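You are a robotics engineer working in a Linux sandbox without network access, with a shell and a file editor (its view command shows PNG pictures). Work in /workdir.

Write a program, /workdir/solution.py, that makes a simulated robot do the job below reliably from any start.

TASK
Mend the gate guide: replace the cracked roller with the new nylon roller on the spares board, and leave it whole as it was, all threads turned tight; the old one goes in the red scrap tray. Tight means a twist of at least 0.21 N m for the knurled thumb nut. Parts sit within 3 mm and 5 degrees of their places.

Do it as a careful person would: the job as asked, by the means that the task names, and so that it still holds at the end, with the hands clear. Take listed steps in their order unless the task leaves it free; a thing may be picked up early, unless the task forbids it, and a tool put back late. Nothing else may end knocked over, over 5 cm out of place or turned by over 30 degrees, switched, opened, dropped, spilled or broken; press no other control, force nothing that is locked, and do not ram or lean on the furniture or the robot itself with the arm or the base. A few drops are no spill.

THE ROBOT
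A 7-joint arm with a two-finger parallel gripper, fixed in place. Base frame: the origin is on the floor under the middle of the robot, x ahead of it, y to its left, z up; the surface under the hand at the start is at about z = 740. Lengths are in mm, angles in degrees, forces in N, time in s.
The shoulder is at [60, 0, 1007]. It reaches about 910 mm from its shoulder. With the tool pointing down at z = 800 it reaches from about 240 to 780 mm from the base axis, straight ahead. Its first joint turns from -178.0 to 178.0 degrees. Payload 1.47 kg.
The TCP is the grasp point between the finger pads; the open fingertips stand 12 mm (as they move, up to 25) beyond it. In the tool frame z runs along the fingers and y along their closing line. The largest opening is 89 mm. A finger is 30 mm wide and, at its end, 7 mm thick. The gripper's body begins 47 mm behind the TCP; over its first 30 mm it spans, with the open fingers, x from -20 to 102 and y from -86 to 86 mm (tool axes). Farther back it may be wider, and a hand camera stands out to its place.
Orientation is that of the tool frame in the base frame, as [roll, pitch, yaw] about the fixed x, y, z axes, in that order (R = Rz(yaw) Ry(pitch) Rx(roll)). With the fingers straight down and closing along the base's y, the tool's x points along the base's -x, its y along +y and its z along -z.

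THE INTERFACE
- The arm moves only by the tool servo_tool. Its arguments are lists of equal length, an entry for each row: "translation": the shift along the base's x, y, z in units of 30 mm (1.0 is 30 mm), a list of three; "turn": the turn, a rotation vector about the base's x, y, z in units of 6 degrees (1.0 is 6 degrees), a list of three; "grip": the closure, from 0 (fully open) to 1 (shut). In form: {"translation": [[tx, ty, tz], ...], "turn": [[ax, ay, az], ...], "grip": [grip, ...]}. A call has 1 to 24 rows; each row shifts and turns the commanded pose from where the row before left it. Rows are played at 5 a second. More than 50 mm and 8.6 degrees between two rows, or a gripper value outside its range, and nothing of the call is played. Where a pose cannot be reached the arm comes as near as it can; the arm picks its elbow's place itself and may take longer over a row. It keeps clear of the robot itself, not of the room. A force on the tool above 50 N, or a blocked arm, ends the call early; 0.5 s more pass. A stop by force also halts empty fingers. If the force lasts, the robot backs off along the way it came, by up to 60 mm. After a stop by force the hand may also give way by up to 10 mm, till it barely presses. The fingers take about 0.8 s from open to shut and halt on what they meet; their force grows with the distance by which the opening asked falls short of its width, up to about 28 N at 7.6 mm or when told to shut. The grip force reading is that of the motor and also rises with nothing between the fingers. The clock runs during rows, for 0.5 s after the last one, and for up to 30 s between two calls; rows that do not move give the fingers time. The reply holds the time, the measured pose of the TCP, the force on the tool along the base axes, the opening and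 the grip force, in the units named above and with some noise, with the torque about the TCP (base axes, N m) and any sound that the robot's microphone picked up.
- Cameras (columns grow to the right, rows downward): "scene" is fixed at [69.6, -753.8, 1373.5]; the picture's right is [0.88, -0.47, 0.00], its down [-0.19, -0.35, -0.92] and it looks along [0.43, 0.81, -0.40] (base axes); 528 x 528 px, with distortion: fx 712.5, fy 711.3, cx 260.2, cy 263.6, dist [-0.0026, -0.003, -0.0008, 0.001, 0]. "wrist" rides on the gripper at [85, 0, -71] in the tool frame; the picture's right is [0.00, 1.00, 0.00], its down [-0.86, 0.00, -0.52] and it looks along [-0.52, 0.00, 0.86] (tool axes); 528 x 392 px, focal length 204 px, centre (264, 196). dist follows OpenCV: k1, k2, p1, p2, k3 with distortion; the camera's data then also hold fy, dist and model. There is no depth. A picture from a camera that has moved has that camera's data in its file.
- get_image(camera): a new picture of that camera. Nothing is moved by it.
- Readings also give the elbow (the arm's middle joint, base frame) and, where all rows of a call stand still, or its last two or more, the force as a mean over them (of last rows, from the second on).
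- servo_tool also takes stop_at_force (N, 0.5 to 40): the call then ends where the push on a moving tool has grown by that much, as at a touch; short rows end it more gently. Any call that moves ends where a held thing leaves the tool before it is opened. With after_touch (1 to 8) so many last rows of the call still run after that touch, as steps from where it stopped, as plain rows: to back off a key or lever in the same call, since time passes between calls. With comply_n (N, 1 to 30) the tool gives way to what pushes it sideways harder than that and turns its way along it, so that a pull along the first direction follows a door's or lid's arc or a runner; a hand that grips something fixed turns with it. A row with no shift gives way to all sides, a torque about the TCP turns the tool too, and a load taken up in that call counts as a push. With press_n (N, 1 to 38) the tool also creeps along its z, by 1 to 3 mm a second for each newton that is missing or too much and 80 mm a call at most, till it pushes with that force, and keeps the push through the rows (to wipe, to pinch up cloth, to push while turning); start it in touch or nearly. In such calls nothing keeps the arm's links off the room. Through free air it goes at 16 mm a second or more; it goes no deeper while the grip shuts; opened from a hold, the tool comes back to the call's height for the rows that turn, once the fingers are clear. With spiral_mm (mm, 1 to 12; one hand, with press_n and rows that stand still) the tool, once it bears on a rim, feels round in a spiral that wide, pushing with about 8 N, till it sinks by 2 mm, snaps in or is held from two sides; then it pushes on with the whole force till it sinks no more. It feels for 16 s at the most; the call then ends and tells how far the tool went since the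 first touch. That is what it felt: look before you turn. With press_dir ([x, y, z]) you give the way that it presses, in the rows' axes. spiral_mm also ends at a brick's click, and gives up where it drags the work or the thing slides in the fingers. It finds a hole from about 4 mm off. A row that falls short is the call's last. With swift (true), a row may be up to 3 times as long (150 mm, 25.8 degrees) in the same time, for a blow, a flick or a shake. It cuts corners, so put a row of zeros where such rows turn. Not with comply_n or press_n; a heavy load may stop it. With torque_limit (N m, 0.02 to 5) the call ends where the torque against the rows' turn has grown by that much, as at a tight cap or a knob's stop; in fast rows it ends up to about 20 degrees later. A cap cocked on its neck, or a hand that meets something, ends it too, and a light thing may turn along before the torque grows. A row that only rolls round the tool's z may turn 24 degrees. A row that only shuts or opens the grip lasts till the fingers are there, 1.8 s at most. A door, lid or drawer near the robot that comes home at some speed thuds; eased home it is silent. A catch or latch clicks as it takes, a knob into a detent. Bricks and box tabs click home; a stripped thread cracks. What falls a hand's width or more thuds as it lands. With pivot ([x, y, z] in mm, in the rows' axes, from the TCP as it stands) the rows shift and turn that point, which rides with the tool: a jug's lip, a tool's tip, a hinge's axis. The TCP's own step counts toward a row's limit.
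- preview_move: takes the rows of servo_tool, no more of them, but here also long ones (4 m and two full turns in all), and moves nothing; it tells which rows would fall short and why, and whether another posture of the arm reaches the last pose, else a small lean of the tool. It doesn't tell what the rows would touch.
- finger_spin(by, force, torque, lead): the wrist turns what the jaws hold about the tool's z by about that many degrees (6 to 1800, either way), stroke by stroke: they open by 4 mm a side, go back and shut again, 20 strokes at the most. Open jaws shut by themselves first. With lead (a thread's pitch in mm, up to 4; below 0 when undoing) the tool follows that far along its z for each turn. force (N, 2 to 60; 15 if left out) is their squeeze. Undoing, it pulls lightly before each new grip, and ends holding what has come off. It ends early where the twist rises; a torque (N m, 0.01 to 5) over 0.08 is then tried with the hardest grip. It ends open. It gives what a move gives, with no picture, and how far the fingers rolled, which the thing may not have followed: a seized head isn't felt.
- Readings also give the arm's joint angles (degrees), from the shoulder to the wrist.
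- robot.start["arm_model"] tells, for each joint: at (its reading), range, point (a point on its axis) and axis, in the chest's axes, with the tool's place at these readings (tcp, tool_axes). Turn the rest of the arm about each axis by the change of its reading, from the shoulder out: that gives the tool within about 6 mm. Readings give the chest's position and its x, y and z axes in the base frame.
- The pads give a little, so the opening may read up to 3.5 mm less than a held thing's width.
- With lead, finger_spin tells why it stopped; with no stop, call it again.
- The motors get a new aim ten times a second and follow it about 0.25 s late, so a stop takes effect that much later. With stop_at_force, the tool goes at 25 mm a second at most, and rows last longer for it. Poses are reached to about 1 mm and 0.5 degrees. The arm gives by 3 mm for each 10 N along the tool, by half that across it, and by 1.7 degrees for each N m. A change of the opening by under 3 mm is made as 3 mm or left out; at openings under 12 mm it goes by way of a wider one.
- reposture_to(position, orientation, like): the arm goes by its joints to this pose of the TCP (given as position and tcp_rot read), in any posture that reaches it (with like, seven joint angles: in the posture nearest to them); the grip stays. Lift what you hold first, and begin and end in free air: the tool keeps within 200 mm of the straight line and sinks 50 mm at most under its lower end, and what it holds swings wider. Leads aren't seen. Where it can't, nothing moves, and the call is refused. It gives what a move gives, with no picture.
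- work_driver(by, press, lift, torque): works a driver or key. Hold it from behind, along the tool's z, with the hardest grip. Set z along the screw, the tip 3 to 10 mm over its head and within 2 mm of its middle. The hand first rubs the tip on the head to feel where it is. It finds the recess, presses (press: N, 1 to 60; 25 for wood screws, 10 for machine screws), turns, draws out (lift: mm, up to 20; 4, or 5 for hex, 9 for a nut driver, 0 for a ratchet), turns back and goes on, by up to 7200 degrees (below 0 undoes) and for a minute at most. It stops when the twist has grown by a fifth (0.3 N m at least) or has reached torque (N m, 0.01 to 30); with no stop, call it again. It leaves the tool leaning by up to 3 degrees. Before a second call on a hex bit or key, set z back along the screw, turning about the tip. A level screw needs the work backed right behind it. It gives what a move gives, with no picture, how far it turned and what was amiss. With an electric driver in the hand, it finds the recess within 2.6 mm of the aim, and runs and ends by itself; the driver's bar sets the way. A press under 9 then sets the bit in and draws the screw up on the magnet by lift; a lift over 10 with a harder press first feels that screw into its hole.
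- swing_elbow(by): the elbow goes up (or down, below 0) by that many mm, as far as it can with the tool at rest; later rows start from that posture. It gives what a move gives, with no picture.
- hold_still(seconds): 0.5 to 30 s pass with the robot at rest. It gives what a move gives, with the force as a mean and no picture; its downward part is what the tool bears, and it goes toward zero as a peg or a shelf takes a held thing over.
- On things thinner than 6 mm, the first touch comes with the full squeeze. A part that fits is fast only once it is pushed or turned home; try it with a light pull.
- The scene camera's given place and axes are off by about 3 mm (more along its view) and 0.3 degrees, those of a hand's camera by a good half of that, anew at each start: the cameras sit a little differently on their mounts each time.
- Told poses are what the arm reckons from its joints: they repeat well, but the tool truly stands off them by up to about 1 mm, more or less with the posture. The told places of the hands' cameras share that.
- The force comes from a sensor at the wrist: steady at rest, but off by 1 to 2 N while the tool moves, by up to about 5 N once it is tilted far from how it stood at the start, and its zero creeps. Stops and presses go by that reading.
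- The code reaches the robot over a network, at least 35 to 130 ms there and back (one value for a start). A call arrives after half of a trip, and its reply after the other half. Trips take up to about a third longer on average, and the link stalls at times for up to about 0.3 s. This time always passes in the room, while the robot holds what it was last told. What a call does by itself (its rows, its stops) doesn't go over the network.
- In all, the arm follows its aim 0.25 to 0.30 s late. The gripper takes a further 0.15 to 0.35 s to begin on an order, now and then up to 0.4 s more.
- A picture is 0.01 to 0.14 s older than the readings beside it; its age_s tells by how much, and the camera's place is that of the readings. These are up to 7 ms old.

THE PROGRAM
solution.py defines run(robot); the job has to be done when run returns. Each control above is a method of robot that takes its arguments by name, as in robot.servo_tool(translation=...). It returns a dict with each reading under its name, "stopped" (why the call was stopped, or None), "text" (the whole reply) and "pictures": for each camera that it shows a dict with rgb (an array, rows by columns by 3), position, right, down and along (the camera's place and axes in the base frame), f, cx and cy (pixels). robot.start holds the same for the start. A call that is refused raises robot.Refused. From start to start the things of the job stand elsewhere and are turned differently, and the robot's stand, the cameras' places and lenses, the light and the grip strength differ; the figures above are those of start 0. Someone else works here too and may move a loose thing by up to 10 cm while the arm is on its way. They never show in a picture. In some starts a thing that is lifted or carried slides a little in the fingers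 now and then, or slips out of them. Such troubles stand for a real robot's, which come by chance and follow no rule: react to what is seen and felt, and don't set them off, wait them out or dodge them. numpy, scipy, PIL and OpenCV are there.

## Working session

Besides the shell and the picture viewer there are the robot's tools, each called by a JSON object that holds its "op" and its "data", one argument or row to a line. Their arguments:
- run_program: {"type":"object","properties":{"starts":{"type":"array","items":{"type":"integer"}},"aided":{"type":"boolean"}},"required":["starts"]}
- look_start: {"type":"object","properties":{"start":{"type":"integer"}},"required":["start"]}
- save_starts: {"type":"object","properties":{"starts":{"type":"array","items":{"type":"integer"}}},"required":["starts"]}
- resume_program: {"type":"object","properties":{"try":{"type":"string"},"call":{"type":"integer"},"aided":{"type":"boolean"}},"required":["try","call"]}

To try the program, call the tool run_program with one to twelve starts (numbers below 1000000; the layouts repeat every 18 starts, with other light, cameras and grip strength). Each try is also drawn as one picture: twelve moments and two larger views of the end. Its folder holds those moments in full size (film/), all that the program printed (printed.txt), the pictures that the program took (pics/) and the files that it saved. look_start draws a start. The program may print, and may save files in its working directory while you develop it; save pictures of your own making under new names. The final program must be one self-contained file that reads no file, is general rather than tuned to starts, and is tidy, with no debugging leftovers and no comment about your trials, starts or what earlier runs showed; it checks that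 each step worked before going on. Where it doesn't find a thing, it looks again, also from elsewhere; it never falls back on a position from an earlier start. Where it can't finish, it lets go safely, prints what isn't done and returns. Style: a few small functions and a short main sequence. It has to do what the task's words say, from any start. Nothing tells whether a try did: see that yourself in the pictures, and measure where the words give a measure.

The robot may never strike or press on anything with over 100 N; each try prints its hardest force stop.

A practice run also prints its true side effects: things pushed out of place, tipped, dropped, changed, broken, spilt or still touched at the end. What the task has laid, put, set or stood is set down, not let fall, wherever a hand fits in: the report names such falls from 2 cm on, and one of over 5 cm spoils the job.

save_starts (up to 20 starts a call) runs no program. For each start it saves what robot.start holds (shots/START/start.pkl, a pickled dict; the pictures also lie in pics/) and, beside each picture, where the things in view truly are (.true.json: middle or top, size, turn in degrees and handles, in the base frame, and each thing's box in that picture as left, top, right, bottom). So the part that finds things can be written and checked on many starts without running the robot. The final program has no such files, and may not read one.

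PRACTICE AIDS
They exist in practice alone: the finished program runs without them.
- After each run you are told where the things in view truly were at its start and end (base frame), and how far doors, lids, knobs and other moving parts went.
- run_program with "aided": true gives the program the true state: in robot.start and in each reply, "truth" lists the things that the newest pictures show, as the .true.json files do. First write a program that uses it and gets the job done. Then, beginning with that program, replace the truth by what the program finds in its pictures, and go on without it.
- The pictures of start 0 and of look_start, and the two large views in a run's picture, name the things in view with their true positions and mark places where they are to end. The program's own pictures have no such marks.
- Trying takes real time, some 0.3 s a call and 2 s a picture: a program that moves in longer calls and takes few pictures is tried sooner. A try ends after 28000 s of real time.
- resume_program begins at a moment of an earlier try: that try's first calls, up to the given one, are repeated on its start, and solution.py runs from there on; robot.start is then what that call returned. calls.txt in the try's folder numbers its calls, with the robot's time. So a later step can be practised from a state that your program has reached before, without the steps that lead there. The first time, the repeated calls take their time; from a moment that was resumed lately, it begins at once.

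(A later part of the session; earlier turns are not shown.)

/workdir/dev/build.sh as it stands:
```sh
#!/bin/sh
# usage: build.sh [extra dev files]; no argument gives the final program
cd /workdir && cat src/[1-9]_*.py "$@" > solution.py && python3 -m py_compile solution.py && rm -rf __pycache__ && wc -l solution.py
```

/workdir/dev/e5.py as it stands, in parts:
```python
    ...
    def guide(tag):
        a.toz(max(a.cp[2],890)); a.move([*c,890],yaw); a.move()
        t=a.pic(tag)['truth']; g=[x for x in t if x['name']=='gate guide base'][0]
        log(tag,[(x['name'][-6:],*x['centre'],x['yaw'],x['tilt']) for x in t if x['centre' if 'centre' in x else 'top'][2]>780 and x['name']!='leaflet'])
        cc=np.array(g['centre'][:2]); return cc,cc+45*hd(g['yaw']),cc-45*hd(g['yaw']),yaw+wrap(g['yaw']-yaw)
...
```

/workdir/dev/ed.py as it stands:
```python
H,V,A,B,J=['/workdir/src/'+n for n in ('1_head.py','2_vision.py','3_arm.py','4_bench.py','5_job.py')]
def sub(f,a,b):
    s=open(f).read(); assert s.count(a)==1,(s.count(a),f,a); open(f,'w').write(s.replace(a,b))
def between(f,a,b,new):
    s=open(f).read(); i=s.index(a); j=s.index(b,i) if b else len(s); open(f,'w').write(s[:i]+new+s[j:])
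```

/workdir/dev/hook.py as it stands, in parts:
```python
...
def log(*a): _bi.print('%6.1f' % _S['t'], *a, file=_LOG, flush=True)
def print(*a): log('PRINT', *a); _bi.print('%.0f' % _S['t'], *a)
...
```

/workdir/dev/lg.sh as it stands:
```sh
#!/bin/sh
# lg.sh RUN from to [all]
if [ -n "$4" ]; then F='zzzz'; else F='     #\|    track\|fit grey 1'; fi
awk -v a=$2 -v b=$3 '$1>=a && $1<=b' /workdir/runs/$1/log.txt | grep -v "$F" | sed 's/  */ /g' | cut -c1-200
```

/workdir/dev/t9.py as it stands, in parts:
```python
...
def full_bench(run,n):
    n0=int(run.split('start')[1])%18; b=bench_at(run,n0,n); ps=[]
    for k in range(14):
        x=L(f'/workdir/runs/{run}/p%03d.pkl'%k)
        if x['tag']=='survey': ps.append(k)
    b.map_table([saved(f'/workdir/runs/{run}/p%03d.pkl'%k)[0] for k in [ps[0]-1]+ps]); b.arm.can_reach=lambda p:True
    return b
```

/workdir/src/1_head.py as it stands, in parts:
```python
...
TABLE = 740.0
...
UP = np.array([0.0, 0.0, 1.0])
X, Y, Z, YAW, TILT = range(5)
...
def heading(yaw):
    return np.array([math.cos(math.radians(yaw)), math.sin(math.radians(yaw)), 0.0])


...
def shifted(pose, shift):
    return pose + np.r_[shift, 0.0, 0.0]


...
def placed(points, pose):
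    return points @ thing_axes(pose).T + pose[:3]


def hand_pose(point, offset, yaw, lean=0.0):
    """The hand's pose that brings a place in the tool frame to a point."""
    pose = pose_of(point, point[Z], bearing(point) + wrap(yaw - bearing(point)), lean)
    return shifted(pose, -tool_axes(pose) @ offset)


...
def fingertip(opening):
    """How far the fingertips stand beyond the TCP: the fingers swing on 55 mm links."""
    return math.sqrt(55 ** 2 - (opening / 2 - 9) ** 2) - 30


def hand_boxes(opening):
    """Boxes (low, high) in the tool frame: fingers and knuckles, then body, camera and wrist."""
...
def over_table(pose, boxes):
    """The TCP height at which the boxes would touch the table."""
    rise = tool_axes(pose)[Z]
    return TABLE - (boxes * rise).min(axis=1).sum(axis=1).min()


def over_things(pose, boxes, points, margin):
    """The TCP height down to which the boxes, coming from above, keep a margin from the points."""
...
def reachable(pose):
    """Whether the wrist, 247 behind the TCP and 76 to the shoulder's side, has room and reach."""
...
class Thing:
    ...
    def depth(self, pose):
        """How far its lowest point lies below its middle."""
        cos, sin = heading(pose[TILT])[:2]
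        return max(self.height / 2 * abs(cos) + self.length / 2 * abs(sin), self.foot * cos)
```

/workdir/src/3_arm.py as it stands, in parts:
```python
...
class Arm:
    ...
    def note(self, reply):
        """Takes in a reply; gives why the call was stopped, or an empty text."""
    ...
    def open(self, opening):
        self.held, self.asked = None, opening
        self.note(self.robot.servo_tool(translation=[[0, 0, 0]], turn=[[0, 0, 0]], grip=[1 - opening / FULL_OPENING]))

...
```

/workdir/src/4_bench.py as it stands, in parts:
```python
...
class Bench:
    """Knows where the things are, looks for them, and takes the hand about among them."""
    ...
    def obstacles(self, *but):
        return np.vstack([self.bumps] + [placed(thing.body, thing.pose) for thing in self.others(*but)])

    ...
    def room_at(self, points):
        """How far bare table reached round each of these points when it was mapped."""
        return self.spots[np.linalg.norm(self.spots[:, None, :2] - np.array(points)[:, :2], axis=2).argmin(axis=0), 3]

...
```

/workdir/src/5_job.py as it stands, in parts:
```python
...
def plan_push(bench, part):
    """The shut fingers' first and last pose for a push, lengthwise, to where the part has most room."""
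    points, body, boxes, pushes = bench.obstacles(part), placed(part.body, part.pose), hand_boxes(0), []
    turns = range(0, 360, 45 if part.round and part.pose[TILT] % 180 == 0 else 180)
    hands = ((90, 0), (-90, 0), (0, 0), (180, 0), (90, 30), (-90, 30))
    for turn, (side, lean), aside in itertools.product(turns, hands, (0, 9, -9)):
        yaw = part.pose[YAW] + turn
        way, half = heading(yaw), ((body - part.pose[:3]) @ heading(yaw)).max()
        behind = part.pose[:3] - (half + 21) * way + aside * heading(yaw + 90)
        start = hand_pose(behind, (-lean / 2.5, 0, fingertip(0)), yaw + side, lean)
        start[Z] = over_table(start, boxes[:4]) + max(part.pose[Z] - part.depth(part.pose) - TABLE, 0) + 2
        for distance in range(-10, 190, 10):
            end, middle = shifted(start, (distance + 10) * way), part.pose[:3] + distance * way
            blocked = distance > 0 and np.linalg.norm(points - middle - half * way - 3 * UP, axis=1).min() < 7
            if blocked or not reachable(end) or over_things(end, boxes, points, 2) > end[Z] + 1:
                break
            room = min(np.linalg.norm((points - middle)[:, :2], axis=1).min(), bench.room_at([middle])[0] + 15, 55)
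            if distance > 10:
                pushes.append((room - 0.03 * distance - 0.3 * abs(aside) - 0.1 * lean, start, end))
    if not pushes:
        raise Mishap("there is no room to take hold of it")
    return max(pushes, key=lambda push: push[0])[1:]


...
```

```bash
cd /workdir && cat > /tmp/c.py <<'EOF'
exec(open('/workdir/dev/t9.py').read())
for run,n in (('018_start7',64),('018_start6',107)):
    b=full_bench(run,n); part=b.bridge; print(part.pose,b.guide.pose)
    points, body, boxes, pushes = b.obstacles(part), placed(part.body, part.pose), hand_boxes(0), []
    hands = ((90, 0), (-90, 0), (0, 0), (180, 0), (90, 30), (-90, 30))
    for turn, (side, lean), aside in itertools.product((0,180), hands, (0, 9, -9)):
        yaw = part.pose[YAW] + turn
        way, half = heading(yaw), ((body - part.pose[:3]) @ heading(yaw)).max()
        behind = part.pose[:3] - (half + 21) * way + aside * heading(yaw + 90)
        start = hand_pose(behind, (-lean / 2.5, 0, fingertip(0)), yaw + side, lean)
        start[Z] = over_table(start, boxes[:4]) + max(part.pose[Z] - part.depth(part.pose) - TABLE, 0) + 2
        for distance in range(-10, 190, 10):
            end, middle = shifted(start, (distance + 10) * way), part.pose[:3] + distance * way
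            blocked = distance > 0 and np.linalg.norm(points - middle - half * way - 3 * UP, axis=1).min() < 7
            bad=[k for k,bx in enumerate(hand_boxes(0)) if over_things(end,bx[None],points,2)>end[Z]+1]
            if blocked or not reachable(end) or bad: break
        if reachable(end): print(turn,side,lean,aside,'->',distance,blocked,bad,round(start[Z]))
EOF
python3 /tmp/c.py
```

```text
[457.36 307.97 756.   120.48   0.  ] [496.51 335.59 746.   103.58   0.  ]
0 -90 0 0 -> 0 False [3, 4] 778
0 -90 0 9 -> 10 False [5] 778
0 -90 0 -9 -> -10 False [4] 778
0 0 0 0 -> 10 False [1, 4] 778
0 0 0 9 -> 10 False [1, 4] 778
0 0 0 -9 -> -10 False [5] 778
0 180 0 0 -> 10 False [3, 4] 778
0 180 0 9 -> 10 False [3, 4] 778
0 180 0 -9 -> 0 False [3] 778
0 -90 30 0 -> 20 False [2] 783
0 -90 30 9 -> 30 False [0, 2] 783
0 -90 30 -9 -> 0 False [3] 783
180 90 0 0 -> 10 False [5] 778
180 90 0 9 -> 10 False [5] 778
180 90 0 -9 -> 10 False [5] 778
180 0 0 0 -> 90 False [3, 4] 778
180 0 0 9 -> 10 False [5] 778
180 0 0 -9 -> 90 False [3, 4] 778
180 180 0 0 -> 90 False [1, 4] 778
180 180 0 9 -> 80 False [1] 778
180 180 0 -9 -> 90 False [1, 4] 778
180 90 30 0 -> 90 False [0] 783
180 90 30 9 -> 80 False [1] 783
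180 90 30 -9 -> 100 False [0] 783
[508.72 197.24 744.    54.37   0.  ] [595.2  207.76 746.    53.84   0.  ]
0 90 0 0 -> 40 False [0] 766
0 90 0 9 -> 180 False [] 766
0 90 0 -9 -> 40 False [0] 766
0 -90 0 0 -> 40 False [2] 766
0 -90 0 9 -> 60 False [5] 766
0 -90 0 -9 -> 40 False [2] 766
0 0 0 0 -> 90 False [1] 766
0 0 0 9 -> 90 False [1] 766
0 0 0 -9 -> 30 False [0] 766
0 180 0 0 -> 90 False [3] 766
0 180 0 9 -> 90 False [3] 766
0 180 0 -9 -> 30 False [2] 766
0 90 30 0 -> 30 False [6] 771
0 90 30 9 -> 30 False [6] 771
0 90 30 -9 -> 30 False [4, 6] 771
0 -90 30 0 -> 40 False [2] 771
0 -90 30 9 -> 180 False [] 771
0 -90 30 -9 -> 40 False [2] 771
180 90 0 0 -> -10 False [0, 1, 2, 5] 766
180 90 0 9 -> -10 False [0, 1, 2, 5] 766
180 90 0 -9 -> -10 False [5] 766
180 -90 0 0 -> -10 False [0, 2, 3] 766
180 -90 0 9 -> -10 False [0, 2, 3] 766
180 -90 0 -9 -> 70 True [] 766
180 0 0 0 -> 0 False [3] 766
180 0 0 9 -> -10 False [2, 4] 766
180 0 0 -9 -> 0 False [3] 766
180 180 0 0 -> 0 False [1] 766
180 180 0 9 -> -10 False [0, 4] 766
180 180 0 -9 -> 0 False [1] 766
180 90 30 0 -> -10 False [0, 2] 771
180 90 30 9 -> -10 False [0, 2] 771
180 90 30 -9 -> 70 True [] 771
180 -90 30 0 -> -10 False [3, 4, 6] 771
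180 -90 30 9 -> -10 False [0, 1, 2, 3, 4, 6] 771
180 -90 30 -9 -> -10 False [2, 3, 6] 771
```

```bash
cd /workdir && cat > /tmp/e.py <<'EOF'
exec(open('/workdir/dev/ed.py').read())
sub(J,'''bench.room_at([middle])[0] + 15, 55)
            if distance > 10:
                pushes.append((room - 0.03 * distance - 0.3 * abs(aside) - 0.1 * lean, start, end))''','''bench.room_at([middle])[0] + 15)
            if distance > 10:
                pushes.append((min(room + distance / 6, 75) - distance / 30 - abs(aside) / 3 - lean / 10, start, end))''')
EOF
python3 /tmp/e.py; cat > dev/cfg.py <<'EOF'

SEED=1; N={'bridge':7,'spacer':5}
EOF
dev/build.sh dev/hook.py dev/cfg.py dev/torture.py
```

```text
1211 solution.py
```

{"op": "run_program", "data": {
  "starts": [11,13,14,16],
  "aided": true
}}

```text
start 11: the program ran to its end; ended at 2511 s after 953 calls; force stops 0; side effects: none; picture: runs/019_start11/film.png
truly, at the start (base frame, mm): gate guide base middle [667.0, 157.0, 789.0], turned -54.0 degrees; nylon roller middle [641.0, 193.0, 786.0], turned -54.0 degrees; roller spacer middle [641.0, 193.0, 812.0], turned -54.0 degrees; nylon roller middle [750.0, 433.0, 775.0], turned 1.0 degrees; roller spacer middle [694.0, 121.0, 812.0], turned -54.0 degrees; guide bridge middle [667.0, 157.0, 823.0], turned -54.0 degrees; knurled thumb nut middle [641.0, 193.0, 835.0], turned -54.0 degrees; knurled thumb nut middle [694.0, 121.0, 835.0], turned -54.0 degrees; cracked roller middle [694.0, 121.0, 786.0], turned -54.0 degrees; guide scrap top [692.0, -71.0, 744.0], turned -97.0 degrees
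truly, at the end (base frame, mm): gate guide base middle [657.0, 153.0, 789.0], turned -42.0 degrees; nylon roller middle [624.0, 183.0, 786.0], turned -44.0 degrees; roller spacer middle [624.0, 183.0, 812.0], turned -44.0 degrees; nylon roller middle [750.0, 433.0, 775.0], turned 1.0 degrees; roller spacer middle [691.0, 123.0, 812.0], turned -42.0 degrees; guide bridge middle [633.0, 121.0, 768.0], turned -46.0 degrees; knurled thumb nut middle [507.0, 125.0, 748.0], turned -125.0 degrees; knurled thumb nut middle [572.0, -20.0, 748.0], turned -130.0 degrees; cracked roller middle [691.0, 123.0, 786.0], turned -42.0 degrees; guide scrap top [692.0, -71.0, 744.0], turned -97.0 degrees
1343 off bridge: the fingers don't hold it
1415 on bridge: the fingers don't hold it
1537 off bridge: the fingers don't hold it
1608 on bridge: the fingers don't hold it
1700 off bridge: the fingers don't hold it
1716 off bridge: it has moved
1781 on bridge: the fingers don't hold it
1950 on bridge: it isn't to be seen
2157 on bridge: it isn't to be seen
2321 on bridge: it isn't to be seen
2508 on bridge: it isn't to be seen
2511 END False

start 13: the program ran to its end; ended at 1960 s after 997 calls; force stops 0; side effects: none; picture: runs/019_start13/film.png
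truly, at the start (base frame, mm): gate guide base middle [542.0, 311.0, 789.0], turned -121.0 degrees; nylon roller middle [565.0, 350.0, 786.0], turned -121.0 degrees; roller spacer middle [565.0, 350.0, 812.0], turned -121.0 degrees; nylon roller middle [613.0, 530.0, 775.0], turned 27.0 degrees; roller spacer middle [519.0, 272.0, 812.0], turned -121.0 degrees; guide bridge middle [542.0, 311.0, 823.0], turned -121.0 degrees; knurled thumb nut middle [565.0, 350.0, 835.0], turned -121.0 degrees; knurled thumb nut middle [519.0, 272.0, 835.0], turned -121.0 degrees; cracked roller middle [519.0, 272.0, 786.0], turned -121.0 degrees; guide scrap top [595.0, 23.0, 744.0], turned -77.0 degrees; red scrap tray middle [595.0, 23.0, 757.0], turned -77.0 degrees
truly, at the end (base frame, mm): 
642 off bridge: the fingers don't hold it
734 on bridge: the fingers don't hold it
758 on bridge: it has moved
795 on bridge: the fingers don't hold it
862 off bridge: the fingers don't hold it
972 on bridge: the fingers don't hold it
1092 off bridge: the fingers don't hold it
1205 on bridge: the fingers don't hold it
1320 off bridge: the fingers don't hold it
1431 on bridge: the fingers don't hold it
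1508 off bridge: the fingers don't hold it
1618 on bridge: the fingers don't hold it
1651 off bridge: the fingers don't hold it
1710 on bridge: the fingers don't hold it
1748 off bridge: the fingers don't hold it
1807 on bridge: something is in the fingers' way
1856 on bridge: something is in the fingers' way
1879 on bridge: the fingers don't hold it
1902 on bridge: something is in the fingers' way
1956 on bridge: something is in the fingers' way
1960 END False

start 14: the program ran to its end; ended at 1971 s after 982 calls; force stops 0; side effects: none; picture: runs/019_start14/film.png
truly, at the start (base frame, mm): gate guide base middle [540.0, -393.0, 789.0], turned -154.0 degrees; nylon roller middle [580.0, -374.0, 786.0], turned -154.0 degrees; roller spacer middle [580.0, -374.0, 812.0], turned -154.0 degrees; nylon roller middle [655.0, -218.0, 775.0], turned 158.0 degrees; roller spacer middle [499.0, -413.0, 812.0], turned -154.0 degrees; guide bridge middle [540.0, -393.0, 823.0], turned -154.0 degrees; knurled thumb nut middle [580.0, -374.0, 835.0], turned -154.0 degrees; knurled thumb nut middle [499.0, -413.0, 835.0], turned -154.0 degrees; cracked roller middle [499.0, -413.0, 786.0], turned -154.0 degrees; guide scrap top [407.0, -578.0, 744.0], turned -145.0 degrees; red scrap tray middle [407.0, -578.0, 757.0], turned -145.0 degrees; leaflet middle [749.0, -523.0, 873.0], turned -135.0 degrees
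truly, at the end (base frame, mm): gate guide base middle [535.0, -387.0, 789.0], turned -155.0 degrees; nylon roller middle [576.0, -369.0, 786.0], turned -33.0 degrees; roller spacer middle [576.0, -369.0, 812.0], turned -31.0 degrees; nylon roller middle [655.0, -218.0, 775.0], turned 158.0 degrees; roller spacer middle [494.0, -406.0, 812.0], turned 4.0 degrees; guide bridge middle [467.0, -344.0, 744.0], turned 26.0 degrees; knurled thumb nut middle [571.0, -217.0, 748.0], turned -115.0 degrees; knurled thumb nut middle [380.0, -311.0, 748.0], turned -4.0 degrees; cracked roller middle [494.0, -406.0, 786.0], turned 4.0 degrees
600 off bridge: the fingers don't hold it
741 on bridge: the fingers don't hold it
843 off bridge: the fingers don't hold it
975 off bridge: the fingers don't hold it
1051 on bridge: the fingers don't hold it
1215 off bridge: the fingers don't hold it
1280 on bridge: the fingers don't hold it
1366 off bridge: the fingers don't hold it
1481 on bridge: the fingers don't hold it
1567 off bridge: the fingers don't hold it
1631 on bridge: the fingers don't hold it
1651 on bridge: the fingers shut to 0.0 mm
1742 off bridge: the fingers don't hold it
1801 on bridge: the fingers don't hold it
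1920 on bridge: something is in the fingers' way
1932 on bridge: there is no room to take hold of it
1944 on bridge: there is no room to take hold of it
1959 on bridge: there is no room to take hold of it
1970 END False

start 16: the program ran to its end; ended at 1540 s after 618 calls; force stops 0; side effects: none; picture: runs/019_start16/film.png
truly, at the start (base frame, mm): gate guide base middle [559.0, 275.0, 789.0], turned -88.0 degrees; nylon roller middle [557.0, 320.0, 786.0], turned -88.0 degrees; roller spacer middle [557.0, 320.0, 812.0], turned -88.0 degrees; nylon roller middle [643.0, 517.0, 775.0], turned -92.0 degrees; roller spacer middle [561.0, 230.0, 812.0], turned -88.0 degrees; guide bridge middle [559.0, 275.0, 823.0], turned -88.0 degrees; knurled thumb nut middle [557.0, 320.0, 835.0], turned -88.0 degrees; knurled thumb nut middle [561.0, 230.0, 835.0], turned -88.0 degrees; cracked roller middle [561.0, 230.0, 786.0], turned -88.0 degrees; guide scrap top [593.0, -11.0, 744.0], turned -93.0 degrees; red scrap tray middle [593.0, -11.0, 757.0], turned -93.0 degrees
truly, at the end (base frame, mm): gate guide base middle [559.0, 275.0, 789.0], turned -88.0 degrees; nylon roller middle [557.0, 320.0, 786.0], turned -87.0 degrees; roller spacer middle [557.0, 320.0, 812.0], turned -87.0 degrees; nylon roller middle [643.0, 517.0, 775.0], turned -92.0 degrees; roller spacer middle [561.0, 230.0, 812.0], turned -88.0 degrees; guide bridge middle [520.0, 277.0, 768.0], turned -85.0 degrees; knurled thumb nut middle [400.0, 370.0, 748.0], turned -122.0 degrees; knurled thumb nut middle [432.0, 161.0, 748.0], turned -29.0 degrees; cracked roller middle [561.0, 230.0, 786.0], turned -88.0 degrees; guide scrap top [593.0, -11.0, 744.0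], turned -93.0 degrees; red scrap tray middle [593.0, -11.0, 757.0], turned -93.0 degrees
341 n: it is caught
631 off bridge: the fingers don't hold it
731 off bridge: the fingers don't hold it
784 on bridge: the fingers don't hold it
951 on bridge: there is no room to take hold of it
1137 on bridge: it isn't to be seen
1335 on bridge: it isn't to be seen
1533 on bridge: it isn't to be seen
1540 END False
```

```bash
cd /workdir && cat > dev/dr.py <<'EOF'
import sys,re
for run in sys.argv[1:]:
    print('==',run); line=''; ex=0
    for l in open(run+'/log.txt'):
        if 'DROP' in l: print(line); line='%s DROP %s'%(l.split()[0],re.sub(r'\s+',' ',l.split('DROP')[1].strip()).replace('.','')); ex=0
        elif not line: continue
        elif ' pic ' in l and ('examine' in l or 'overview' in l):
            if not ex: p0=l.split()[2]
            ex+=1
        elif '< find ' in l:
            p=[round(float(v)) for v in re.search(r'\[(.*?)\]',l).group(1).split()]; m=re.search(r'TRUTH (\[.*?\]) (\S+) (\S+)',l)
            t=[round(v) for v in eval(m.group(1))]+[round(float(m.group(2))),int(m.group(3))] if m else None
            ok=t and max(abs(p[i]-t[i]) for i in range(3))<=3 and t[4]%180<3
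            line+=' F%s'%(ex if ex>2 else '')+('' if ok else '(p%s %s/%s)'%(p0,p,t)); ex=0
        elif '> nudge' in l: line+=' N'
        elif '< set_down' in l: line+=' down'
        elif '< slide_on' in l: line+=' on'
        elif 'PRINT' in l and "don't hold it" not in l: line+=' !%s %s!'%(l.split()[0],l.split(':')[-1].strip()[:22])
    print(line)
EOF
python3 dev/dr.py runs/019_*; python3 dev/rep.py runs/019_start11 runs/019_start16 | cut -c1-420
```

```text
== runs/019_start11

1341.8 DROP bridge at [ -0 -0 876] F down F
1413.6 DROP bridge at [ -7 -51 874] F4 down F on
1535.7 DROP bridge at [-11 -68 874] F4(p48 [602, 75, 752, 2, -4]/[603, 77, 751, 2, 7]) down F
1606.3 DROP bridge at [-11 -78 864] F(p57 [587, 95, 754, 175, 4]/[587, 97, 751, -5, 7]) down F on
1698.7 DROP bridge at [ -16 -102 802] F !1715.9 it has moved! F4 down F
1779.8 DROP bridge at [ 0 0 875] !1949.7 it isn't to be seen! !2156.8 it isn't to be seen! !2320.8 it isn't to be seen! !2508.5 it isn't to be seen! !2511.1 2511.1 PRINT END False!
== runs/019_start13

640.5 DROP bridge at [ 4 85 799] F N F down F
732.6 DROP bridge at [ 3 85 799] F4(p32 [438, 371, 754, 71, -8]/[438, 373, 754, -109, 8]) !758.3 it has moved! F4 F4 on
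860.6 DROP bridge at [ 4 85 800] F N F down F
969.9 DROP bridge at [ 2 37 875] F4 N F on
1091.0 DROP bridge at [ 3 63 838] F N F(p72 [447, 200, 751, 68, -6]/[448, 201, 751, -112, 174]) down F
1203.5 DROP bridge at [ -0 -0 874] F4 N F on
1319.1 DROP bridge at [ 4 86 799] F N F down F
1429.7 DROP bridge at [ 6 144 792] F4 on
1506.7 DROP bridge at [ 3 76 806] F N F down F
1616.7 DROP bridge at [ -0 1 874] F
1649.7 DROP bridge at [ 0 0 862] F down F
1708.5 DROP bridge at [ -1 0 875] F
1746.4 DROP bridge at [ 1 47 864] F4 down F !1807.4 something is in the fi! F down F !1855.8 something is in the fi! F
1877.8 DROP bridge at [ -7 202 807] F !1902.5 something is in the fi! F down F !1955.5 something is in the fi! !1959.8 1959.8 PRINT END False!
== runs/019_start14

598.3 DROP bridge at [ 1 59 875] F7(p22 [526, -322, 744, 25, 0]/[526, -324, 750, -155, 157]) N F(p29 [479, -342, 744, 26, 0]/[526, -324, 750, -155, 157]) N F down F
739.5 DROP bridge at [ 0 -0 874] F4 N F on
841.9 DROP bridge at [ 1 68 859] F N F down F on
974.0 DROP bridge at [ 1 67 865] F4 down F
1049.3 DROP bridge at [ -1 0 875] F7(p68 [506, -329, 744, 26, 0]/[506, -331, 750, -155, 22]) N F N F on
1214.0 DROP bridge at [ 3 67 859] F(p83 [519, -324, 753, 172, 5]/[519, -326, 753, 173, 11]) down F
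1278.3 DROP bridge at [ 2 57 874] F down F on
1364.5 DROP bridge at [ 2 68 858] F N F down F
1479.3 DROP bridge at [ 3 66 864] F(p108 [503, -310, 752, 8, 0]/[503, -312, 750, -172, 10]) down F on
1566.0 DROP bridge at [ 0 -0 877] F down F
1629.4 DROP bridge at [ 3 67 864] F(p124 [508, -310, 752, 9, -3]/[509, -312, 750, -171, 11]) !1650.7 the fingers shut to 0.! F on
1740.7 DROP bridge at [ -6 94 842] F(p133 [494, -314, 753, 152, 5]/[494, -316, 752, 152, 7]) down F
1799.7 DROP bridge at [ 1 0 874] F7(p140 [493, -331, 744, 25, 0]/[493, -333, 750, 25, 157]) N F N F N !1920.2 something is in the fi! F N !1931.8 there is no room to ta! F N !1944.4 there is no room to ta! F N !1959.3 there is no room to ta! !1970.5 1970.5 PRINT END False!
== runs/019_start16

629.7 DROP bridge at [ 2 53 875] F4 down F on
729.4 DROP bridge at [ 4 101 789] F(p36 [471, 276, 744, 71, 0]/[469, 277, 750, -109, 23]) down F
783.0 DROP bridge at [ 0 -1 874] F25(p43 [800, 66, 765, 3, 18]/[520, 277, 768, -85, 90]) N !950.9 there is no room to ta! !1136.9 it isn't to be seen! !1334.9 it isn't to be seen! !1533.3 it isn't to be seen! !1540.3 1540.3 PRINT END False!
019_start11 like>=0.81 (-1.3) (0.59) (0.01) -950 (3.26) -960 (6.22) -420H (-0.5) -970 (3.31) -970 (6.50) -279<it turns too hard, or the strokes slip, at about 0.43 N m> (7.24) -970 (7.46) -610 (7.25) -610 (7.41) -970 (7.16) -970 (7.54) -970 (7.69) -970 (7.82) -790 (7.77) -420H !1341.8  DROP bridge at [ -0.  -0. 876.]! !1343.3  off bridge: the fingers don't hold it! !1413.6  DROP bridge at [ -7. -51. 874.]! !1415.0  o
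019_start16 like>=0.79 (0.20) (0.34) (-0.1) -850 (2.35) -850 (5.31) -755 (7.35) -130H !340.7  n: it is caught! (6.41) -130H (0.31) -840 (3.25) -840 (6.07) -660H !629.7  DROP bridge at [  2.  53. 875.]! !631.1  off bridge: the fingers don't hold it! bri:1 (1.87) !729.4  DROP bridge at [  4. 101. 789.]! !730.8  off bridge: the fingers don't hold it! FIND738.9[471, 276, 744, 71, 0]/[469.0, 277.0, 750.0, 23] !783.0  DROP
```

```bash
cd /workdir && dev/lg.sh 019_start11 380 1300 all | grep "finger\|< rise_of\|track" | awk '!s[$0]++' | cut -c1-210; dev/lg.sh 019_start16 322 366 all | cut -c1-180 | grep -v "fit\|track"
```

```text
 389.6 track [666.97 154.32 746. -54.22 0. ] like 0.97
 389.6 < rise_of thumb nut[640.67 190.83 841.9 -54.22 0. ] = 3.31 TRUTH [640.0, 193.0, 838.0] -164.0 0 cpu 1.2
 467.4 #104 finger 0 [640.8, 191.7, 862.9] [180.0, 0.4, -163.8] F [0.2, -0.2, 0.1] Mz 0.0 w 44.8 j [37, -26, -163] -970.0 
 478.2 track [666.91 154.26 746. -54.23 0. ] like 0.96
 478.2 < rise_of thumb nut[640.61 190.77 845.09 -54.23 0. ] = 6.50 TRUTH [640.0, 193.0, 842.0] 87.0 0 cpu 1.3
 519.8 #116 finger 0 [640.1, 191.2, 863.3] [180.0, 0.2, 69.7] F [0.2, -0.1, 0.1] Mz -0.01 w 45.1 j [15, -10, -45] -279.0 it turns too hard, or the strokes slip, at about 0.43 N m
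 526.4 track [666.6 154.4 746. -54.03 0. ] like 0.96
 526.4 < rise_of thumb nut[640.17 190.81 845.83 -54.03 0. ] = 7.24 TRUTH [640.0, 193.0, 842.0] -22.0 0 cpu 0.7
 607.3 #124 finger 0 [639.3, 190.4, 868.0] [179.9, 0.4, -166.4] F [0.1, -0.2, 0.5] Mz 0.0 w 44.8 j [37, -25, -161] -970.0 
 618.2 track [665.15 153.76 746. -52.36 0. ] like 0.96
 618.2 < rise_of thumb nut[637.67 189.39 846.06 -52.36 0. ] = 7.46 TRUTH [637.0, 191.0, 842.0] -19.0 0 cpu 1.5
 692.5 #137 finger 0 [636.7, 189.0, 865.6] [179.9, -0.3, -164.9] F [0.2, -0.4, 0.2] Mz 0.0 w 44.8 j [38, -25, -162] -610.0 
 703.0 track [664.76 153.31 746. -51.38 0. ] like 0.95
 703.0 < rise_of thumb nut[636.67 188.47 845.84 -51.38 0. ] = 7.25 TRUTH [636.0, 190.0, 842.0] -18.0 0 cpu 1.0
 776.9 #149 finger 0 [636.8, 189.2, 864.4] [179.9, 0.4, -163.9] F [0.2, 0.0, 0.3] Mz 0.0 w 44.8 j [38, -25, -163] -610.0 
 787.2 track [664.17 153.47 746. -50.83 0. ] like 0.95
 787.2 < rise_of thumb nut[635.75 188.36 846. -50.83 0. ] = 7.41 TRUTH [635.0, 190.0, 842.0] -18.0 0 cpu 1.0
 872.9 #163 finger 0 [634.6, 188.2, 868.2] [-179.9, -0.2, -163.5] F [0.3, -0.3, 0.5] Mz -0.01 w 44.8 j [37, -25, -164] -970.0 
 884.0 track [663.12 152.98 746. -49.42 0. ] like 0.94
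 884.0 < rise_of thumb nut[633.85 187.16 845.75 -49.42 0. ] = 7.16 TRUTH [634.0, 189.0, 842.0] -16.0 0 cpu 1.9
 971.2 #178 finger 0 [630.6, 186.3, 867.5] [-179.9, 0.6, -161.6] F [0.4, -0.1, 0.5] Mz -0.01 w 44.8 j [38, -25, -165] -970.0 
 982.4 track [661.07 152.56 746. -47.24 0. ] like 0.92
 982.4 < rise_of thumb nut[630.52 185.59 846.13 -47.24 0. ] = 7.54 TRUTH [630.0, 187.0, 842.0] -14.0 0 cpu 1.7
1062.9 #187 finger 0 [627.3, 184.1, 867.3] [-179.8, 0.1, -159.6] F [0.7, -0.1, 0.5] Mz -0.01 w 44.8 j [38, -25, -167] -970.0 
1073.8 track [659.2 151.53 746. -45.19 0. ] like 0.92
1073.8 < rise_of thumb nut[627.49 183.46 846.28 -45.19 0. ] = 7.69 TRUTH [627.0, 185.0, 842.0] -12.0 0 cpu 1.6
1157.6 #198 finger 0 [625.3, 183.0, 866.4] [-179.9, 0.2, -157.6] F [0.5, -0.1, 0.6] Mz 0.0 w 44.8 j [39, -25, -169] -970.0 
1168.6 track [658.19 151.27 746. -43.84 0. ] like 0.91
1168.6 < rise_of thumb nut[625.73 182.44 846.41 -43.84 0. ] = 7.82 TRUTH [625.0, 184.0, 842.0] -11.0 0 cpu 1.7
1254.6 #207 finger 0 [623.8, 181.6, 866.4] [179.8, 0.0, -155.6] F [0.2, -0.1, 0.5] Mz -0.01 w 44.8 j [39, -25, -171] -790.0 
1265.7 track [657.38 150.78 746. -42.53 0. ] like 0.91
1265.7 < rise_of thumb nut[624.22 181.2 846.37 -42.53 0. ] = 7.77 TRUTH [624.0, 183.0, 842.0] -9.0 0 cpu 1.8
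 323.7 #71 servo_ 4 [558.1, 318.9, 883.4] [-179.8, 0.0, 92.2] F [0.0, 0.2, 0.5] Mz 0.0 w 48.0 j [23, -13, -52] 
 325.2 #72 servo_ 5 5 [559.2, 318.8, 862.7] [180.0, 0.1, 91.9] F [0.1, 0.3, 0.4] Mz 0.01 w 48.0 j [22, -14, -51] 
 326.2 #73 servo_ 2 [558.4, 319.6, 862.6] [180.0, 0.1, 91.9] F [-0.1, 0.3, 0.4] Mz 0.0 w 48.0 j [22, -14, -51] 
 327.2 #74 servo_ 2 [557.8, 318.7, 862.5] [-180.0, 0.1, 92.4] F [0.0, 0.2, 0.3] Mz 0.01 w 48.0 j [22, -14, -51] 
 328.1 #75 servo_ 2 [558.2, 319.4, 862.8] [179.7, -0.3, 91.9] F [0.1, 0.3, 0.4] Mz 0.0 w 48.0 j [22, -13, -51] 
 336.9 #76 finger 0 [557.8, 319.5, 868.0] [179.7, 0.2, -138.2] F [0.0, 0.2, -0.4] Mz 0.01 w 29.5 j [46, -30, -171] -130.0 it has come off its thread and is still held
 336.9 < unscrew thumb nut[557.8 319.5 847. 92.12 0. ] = None TRUTH [557.0, 320.0, 848.0] -120.0 1 cpu 3.5
 337.7 #77 servo_ 1 9 [557.9, 320.1, 872.1] [179.7, 0.2, -138.1] F [-0.2, 0.3, -0.2] Mz -0.01 w 30.0 j [46, -29, -171] 
 337.7 < free_spot = [400.33 369.84 772. 92.12 -0.2 ] cpu 0.0
 337.7 > set_down [400.33 369.84 772. 92.12 -0.2 ]
 339.5 #79 servo_ 2 9 [558.1, 319.7, 873.2] [179.9, 0.4, -138.2] F [0.2, 0.3, 0.4] Mz 0.0 w 29.5 j [46, -29, -171] stopped in row 2: the force on the tool changed by as much as was
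 340.7 #80 servo_ 1 [557.9, 319.7, 873.2] [-179.6, 0.5, -138.1] F [0.1, 0.2, 0.3] Mz 0.01 w 45.6 j [46, -30, -171] 
 340.7 PRINT n: it is caught
 340.7 > lay_aside thumb nut[558.15 319.75 852.2 221.8 0.2 ]
 340.7 > find thumb nut[558.15 319.75 852.2 221.8 0.2 ]
 342.4 #81 servo_ 1 [558.0, 319.3, 890.6] [179.9, 0.4, -138.2] F [0.0, 0.3, 0.2] Mz 0.01 w 45.6 j [47, -28, -172] 
 347.8 #82 servo_ 24 [560.8, 251.0, 885.3] [179.7, -15.2, 33.0] F [-0.1, 0.3, 0.5] Mz -0.01 w 88.8 j [16, -4, -4] 
 348.6 #83 servo_ 1 [560.9, 250.9, 885.2] [179.7, -15.2, 33.2] F [0.0, 0.3, 0.3] Mz -0.01 w 88.8 j [16, -4, -4] 
 349.6 pic 18 examine call 85
 351.9 #86 servo_ 7 [493.7, 350.4, 873.6] [-179.9, -14.9, 32.5] F [0.1, 0.3, 0.4] Mz 0.0 w 88.8 j [17, -11, 15] 
 352.9 pic 19 examine call 88
 352.9 < patches thumb nut[558.15 319.75 852.2 221.8 0.2 ] = ([558.15 315.75 847. 0. 0. ]) TRUTH [557.0, 320.0, 842.0] -122.0 0 cpu 0.0
 352.9 hyp [558.08 320.19 847. 0. 0. ] q 0.74
 352.9 hyp [558.05 320.15 847.41 0. 0. ] q 0.75
 352.9 hyp [558.08 320.22 847.3 0. 0. ] q 0.74
 352.9 hyp [558.05 320.15 847.41 0. 0. ] q 0.75
 352.9 hyp [558.02 320.17 847.39 0. 0. ] q 0.75
 352.9 hyp [558.06 317.53 847.25 91.29 90. ] q 0.41
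 352.9 hyp [558.06 317.54 847.25 91.17 90. ] q 0.41
 352.9 hyp [558.75 320.41 851. 109.08 90. ] q 0.41
 352.9 hyp [558.71 315.43 844.24 102.85 90. ] q 0.48
 352.9 hyp [559.47 319.31 849.45 121.8 90. ] q 0.42
 352.9 hyp [559.31 319.55 849.61 117.06 90. ] q 0.44
 352.9 hyp [560.05 318.03 847.46 119.32 90. ] q 0.47
 352.9 hyp [558.75 321.24 852.3 125.7 90. ] q 0.41
 352.9 hyp [559.87 320.73 854.18 141.68 90. ] q 0.41
 352.9 hyp [559.66 318.78 847.99 129.93 90. ] q 0.42
 352.9 hyp [558.04 320.17 847.34 221.8 0. ] q 0.74
 352.9 hyp [558.06 320.21 847.26 221.8 0. ] q 0.74
 352.9 hyp [558.04 320.16 847.34 221.8 0. ] q 0.74
 352.9 hyp [558.07 320.2 847.2 221.8 0. ] q 0.74
 352.9 hyp [558.04 320.16 847.34 221.8 0. ] q 0.74
 352.9 hyp [558.09 323.9 856.63 269.33 90. ] q 0.41
 352.9 hyp [557.99 323.88 856.61 269.42 90. ] q 0.41
 352.9 hyp [558.04 323.89 856.63 269.3 90. ] q 0.41
 352.9 hyp [558.59 321.5 852.46 293.54 90. ] q 0.43
 352.9 hyp [558.44 321.71 852.82 293.87 90. ] q 0.45
 352.9 hyp [558.67 320.86 851.2 292.24 90. ] q 0.41
 352.9 hyp [558.67 320.5 850.7 292.06 90. ] q 0.41
 352.9 hyp [559.89 320.7 854.41 323.06 90. ] q 0.40
 352.9 hyp [559.08 321.29 852.93 306.06 90. ] q 0.41
 352.9 hyp [558.77 321.33 852.62 301.15 90. ] q 0.42
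 352.9 hyp [558.75 321.32 852.57 302.55 90. ] q 0.41
 352.9 hyp [559.89 320.69 854.43 323.16 90. ] q 0.40
 352.9 hyp [559.9 320.72 854.33 322.75 90. ] q 0.40
 352.9 hyp [558.07 320.2 847.38 92.12 0. ] q 0.73
 352.9 hyp [558.09 320.23 847.3 92.12 0. ] q 0.74
 352.9 hyp [558.05 320.15 847.41 92.12 0. ] q 0.75
 352.9 hyp [558.62 315.38 844.21 101. 90. ] q 0.49
 352.9 hyp [559.29 319.66 849.52 119. 90. ] q 0.43
 352.9 hyp [558.46 315.94 843.57 101.02 90. ] q 0.42
 352.9 < find thumb nut[558.05 320.15 847.41 0. 0. ] = None TRUTH [557.0, 320.0, 842.0] -122.0 0 cpu 3.8
 352.9 > unscrew thumb nut[558.05 320.15 847.41 0. 0. ]
 352.9 > rise_of thumb nut[558.05 320.15 847.41 0. 0. ]
 358.2 #89 servo_ 9 [560.5, 274.3, 895.4] [-179.6, 0.0, 92.0] F [-0.1, 0.4, 0.2] Mz 0.0 w 88.8 j [24, -12, -56] 
 359.2 pic 20 close_look call 91
 359.2 < rise_of thumb nut[558.19 318.75 844.61 92.11 0. ] = 6.41 TRUTH [557.0, 320.0, 842.0] -122.0 0 cpu 0.4
 361.0 #92 servo_ 4 [558.2, 318.5, 882.0] [179.8, 0.0, 92.5] F [0.0, 0.1, 0.4] Mz -0.01 w 48.0 j [24, -14, -51] 
 362.4 #93 servo_ 4 5 [558.4, 318.5, 862.4] [179.9, 0.0, 92.0] F [0.2, 0.4, 0.3] Mz 0.0 w 48.0 j [24, -15, -50] 
```

```bash
cd /workdir && dev/lg.sh 019_start11 470 535 all | cut -c1-180 | grep "#"; cat > dev/e9.py <<'EOF'
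class Camera:
    def __init__(s, start): s.mount=np.zeros(6); s.wood=np.ones(3)
def run(robot):
    b=Bench(robot); arm=b.arm; f=open('e8.txt','w'); np.set_printoptions(precision=2,suppress=True)
    def truth():
        r=robot.get_image(camera='wrist'); return [(t['centre'],t['yaw'],t['tilt']) for t in r['truth'] if 'nut' in t['name'] or 'base' in t['name']]
    def P(*a): print(*a,file=f,flush=True)
    def step(t=(0,0,0),a=0,g=1,**k):
        rep=robot.servo_tool(translation=[list(np.array(t)/30),[0,0,0]],turn=[[0,0,a/6],[0,0,0]],grip=[g]*2,**k); arm.note(rep)
        return (rep['position'],rep['tcp_rot'][2],rep['wrist_force'],rep['moment'],rep['gripper_width'],rep['stopped'])
    P(arm.pose,truth()); arm.open(0); P('shut',step(),truth())
    for i in range(5): P('ccw',step(a=4))
    P(truth())
    for i in range(6): P('up',step(t=(0,0,1)))
    P(truth())
    for i in range(4): P('cw',step(a=-4))
    P(truth())
    for i in range(4): P('ccw',step(a=4))
    P(truth())
EOF
dev/build.sh dev/e9.py
```

```text
 474.7 #106 servo_ 24 [660.1, 162.0, 887.6] [-179.8, 0.4, 8.1] F [0.3, -0.4, 0.1] Mz 0.0 w 88.8 j [4, -2, 8] 
 477.1 #107 servo_ 9 [666.7, 153.0, 895.5] [-180.0, 0.1, -54.5] F [0.3, 0.1, 0.2] Mz 0.0 w 88.8 j [-7, 4, 66] 
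 480.2 #110 servo_ 4 [640.2, 190.8, 881.9] [-180.0, 0.1, -54.3] F [0.2, 0.0, 0.4] Mz 0.0 w 47.7 j [-6, 4, 70] 
 481.2 #111 servo_ 2 [641.1, 190.2, 882.3] [-180.0, 0.1, -54.3] F [0.0, -0.2, 0.3] Mz 0.0 w 47.7 j [-6, 4, 70] 
 482.2 #112 servo_ 2 [641.1, 191.9, 881.9] [-180.0, 0.1, -54.3] F [0.3, 0.0, 0.1] Mz 0.0 w 47.7 j [-6, 4, 70] 
 483.3 #113 servo_ 2 [640.1, 190.2, 881.8] [-179.9, -0.4, -53.8] F [0.2, -0.1, 0.2] Mz 0.0 w 47.7 j [-6, 4, 70] 
 484.3 #114 servo_ 2 [640.8, 190.9, 882.0] [-180.0, 0.1, -54.3] F [0.3, 0.0, 0.2] Mz 0.0 w 47.7 j [-6, 4, 70] 
 485.8 #115 servo_ 4 5 [640.7, 190.9, 861.9] [179.9, 0.1, -54.3] F [0.4, 0.0, 0.4] Mz -0.01 w 47.7 j [-6, 4, 70] 
 519.8 #116 finger 0 [640.1, 191.2, 863.3] [180.0, 0.2, 69.7] F [0.2, -0.1, 0.1] Mz -0.01 w 45.1 j [15, -10, -45] -279.0 it turns too hard, or the strokes slip, at about 0.43 N m
 521.3 #117 servo_ 1 [639.8, 190.8, 882.5] [180.0, 0.2, 69.7] F [0.1, -0.4, 0.4] Mz -0.01 w 45.1 j [16, -10, -46] 
 525.3 #118 servo_ 17 [667.4, 154.7, 895.5] [180.0, 0.0, -54.7] F [0.2, -0.1, 0.3] Mz 0.0 w 88.8 j [-7, 4, 66] 
 528.3 #121 servo_ 4 [640.8, 190.5, 882.8] [179.9, 0.1, -53.8] F [0.0, -0.3, 0.1] Mz 0.01 w 48.3 j [-6, 4, 70] 
 529.5 #122 servo_ 2 [640.4, 190.7, 883.1] [180.0, -0.2, -54.2] F [0.4, -0.7, 0.7] Mz 0.0 w 48.3 j [-6, 4, 70] 
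 531.1 #123 servo_ 5 5 [639.9, 190.7, 862.3] [179.9, -0.1, -54.2] F [0.3, -0.2, 0.5] Mz 0.0 w 48.3 j [-6, 4, 70] 
1118 solution.py
```

{"op": "resume_program", "data": {
  "try": "runs/019_start11",
  "call": 123,
  "aided": true
}}

```text
start 11: the program ran to its end; ended at 556 s after 27 calls; force stops 0; side effects: guide nut0 is still touched; picture: runs/020_start11/film.png
truly, at the start (base frame, mm): gate guide base middle [667.0, 157.0, 789.0], turned -54.0 degrees; nylon roller middle [641.0, 193.0, 786.0], turned -54.0 degrees; roller spacer middle [641.0, 193.0, 812.0], turned -54.0 degrees; nylon roller middle [750.0, 433.0, 775.0], turned 1.0 degrees; roller spacer middle [694.0, 121.0, 812.0], turned -54.0 degrees; guide bridge middle [667.0, 157.0, 823.0], turned -54.0 degrees; knurled thumb nut middle [641.0, 193.0, 835.0], turned -54.0 degrees; knurled thumb nut middle [694.0, 121.0, 835.0], turned -54.0 degrees; cracked roller middle [694.0, 121.0, 786.0], turned -54.0 degrees; guide scrap top [692.0, -71.0, 744.0], turned -97.0 degrees
truly, at the end (base frame, mm): gate guide base middle [666.0, 156.0, 789.0], turned -54.0 degrees; nylon roller middle [640.0, 193.0, 786.0], turned -54.0 degrees; roller spacer middle [640.0, 193.0, 812.0], turned -54.0 degrees; nylon roller middle [750.0, 433.0, 775.0], turned 1.0 degrees; roller spacer middle [693.0, 120.0, 812.0], turned -54.0 degrees; guide bridge middle [666.0, 156.0, 823.0], turned -54.0 degrees; knurled thumb nut middle [639.0, 192.0, 848.0], turned -20.0 degrees; knurled thumb nut middle [572.0, -20.0, 748.0], turned -130.0 degrees; cracked roller middle [693.0, 120.0, 786.0], turned -54.0 degrees; guide scrap top [692.0, -71.0, 744.0], turned -97.0 degrees;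 leaflet middle [898.0, 218.0, 873.0], turned -89.0 degrees; spares board middle [668.0, 452.0, 747.0], turned -80.0 degrees; red scrap tray middle [692.0, -71.0, 757.0], turned -97.0 degrees
```

```bash
cd /workdir && cat runs/020_start11/e8.txt | cut -c1-250; sed -n 120,125p runs/019_start11/calls.txt
```

```text
[639.9 191.1 862.5 -54.2   0.1] [([667.0, 157.0, 789.0], -54.0, 0), ([640.0, 193.0, 842.0], -22.0, 0), ([572.0, -20.0, 748.0], -130.0, 0)]
shut ([640.3, 191.2, 862.7], -54.1, [1.4, 0.7, 0.3], [0.05, -0.04, 0.02], 29.6, None) [([667.0, 156.0, 789.0], -54.0, 0), ([640.0, 193.0, 842.0], -22.0, 0), ([572.0, -20.0, 748.0], -130.0, 0)]
ccw ([640.6, 190.8, 862.7], -50.7, [3.1, 0.4, 0.0], [0.0, 0.04, -0.36], 29.6, None)
ccw ([640.3, 191.2, 862.4], -46.6, [0.4, 0.5, 0.7], [0.0, 0.03, -0.3], 30.1, None)
ccw ([640.2, 191.3, 862.4], -42.3, [0.1, 0.4, 0.1], [-0.03, 0.01, -0.22], 30.1, None)
ccw ([640.8, 190.8, 862.4], -38.2, [1.2, 0.1, 0.2], [0.03, 0.02, -0.17], 29.6, None)
ccw ([640.3, 191.2, 862.4], -34.4, [0.0, -0.8, 0.3], [0.06, 0.02, -0.24], 29.6, None)
[([667.0, 156.0, 789.0], -54.0, 0), ([640.0, 193.0, 842.0], -21.0, 0), ([572.0, -20.0, 748.0], -130.0, 0)]
up ([640.5, 191.7, 864.3], -34.1, [-0.6, -0.5, 0.3], [-0.09, 0.06, 0.01], 29.6, None)
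up ([639.6, 190.9, 864.1], -34.1, [0.3, 0.3, -0.7], [0.01, -0.04, 0.0], 29.6, None)
up ([639.6, 190.8, 865.3], -34.1, [-0.1, -0.1, -0.4], [0.0, -0.02, 0.01], 29.6, None)
up ([639.9, 190.8, 866.6], -34.1, [0.0, -0.4, -0.3], [0.04, 0.0, 0.0], 29.6, None)
up ([639.8, 191.1, 867.7], -34.1, [0.2, -0.3, -0.1], [0.03, 0.02, 0.0], 29.6, None)
up ([639.8, 191.2, 868.4], -34.1, [0.1, -0.2, -0.3], [0.02, 0.01, 0.0], 29.6, None)
[([666.0, 156.0, 789.0], -54.0, 0), ([640.0, 192.0, 848.0], -20.0, 0), ([572.0, -20.0, 748.0], -130.0, 0)]
cw ([640.1, 190.3, 868.1], -38.0, [0.2, -0.4, -0.3], [0.05, 0.03, -0.01], 29.6, None)
cw ([639.8, 190.8, 868.8], -41.8, [0.0, -0.2, -0.5], [0.02, 0.0, 0.0], 29.6, None)
cw ([640.0, 191.1, 868.2], -45.9, [-0.1, -0.2, -0.3], [0.01, -0.02, 0.0], 29.6, None)
cw ([640.1, 190.3, 868.9], -50.2, [0.1, -0.2, -0.6], [0.02, -0.01, 0.0], 29.6, None)
[([666.0, 156.0, 789.0], -54.0, 0), ([639.0, 192.0, 848.0], -37.0, 0), ([572.0, -20.0, 748.0], -130.0, 0)]
ccw ([639.9, 190.8, 868.4], -46.0, [0.2, -0.4, -0.5], [0.05, 0.02, 0.0], 29.6, None)
ccw ([639.9, 190.8, 868.2], -41.9, [0.2, -0.3, -0.4], [0.03, 0.02, 0.0], 29.6, None)
ccw ([639.7, 190.7, 868.3], -38.2, [0.1, -0.4, -0.4], [0.05, 0.02, 0.0], 29.6, None)
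ccw ([639.8, 190.8, 868.3], -34.1, [0.3, -0.1, -0.3], [0.0, 0.03, 0.0], 29.6, None)
[([666.0, 156.0, 789.0], -54.0, 0), ([639.0, 192.0, 848.0], -20.0, 0), ([572.0, -20.0, 748.0], -130.0, 0)]
120 526.5 s get_image
121 528.3 s servo_tool
122 529.5 s servo_tool
123 531.1 s servo_tool
124 607.3 s finger_spin
125 609.4 s servo_tool
```

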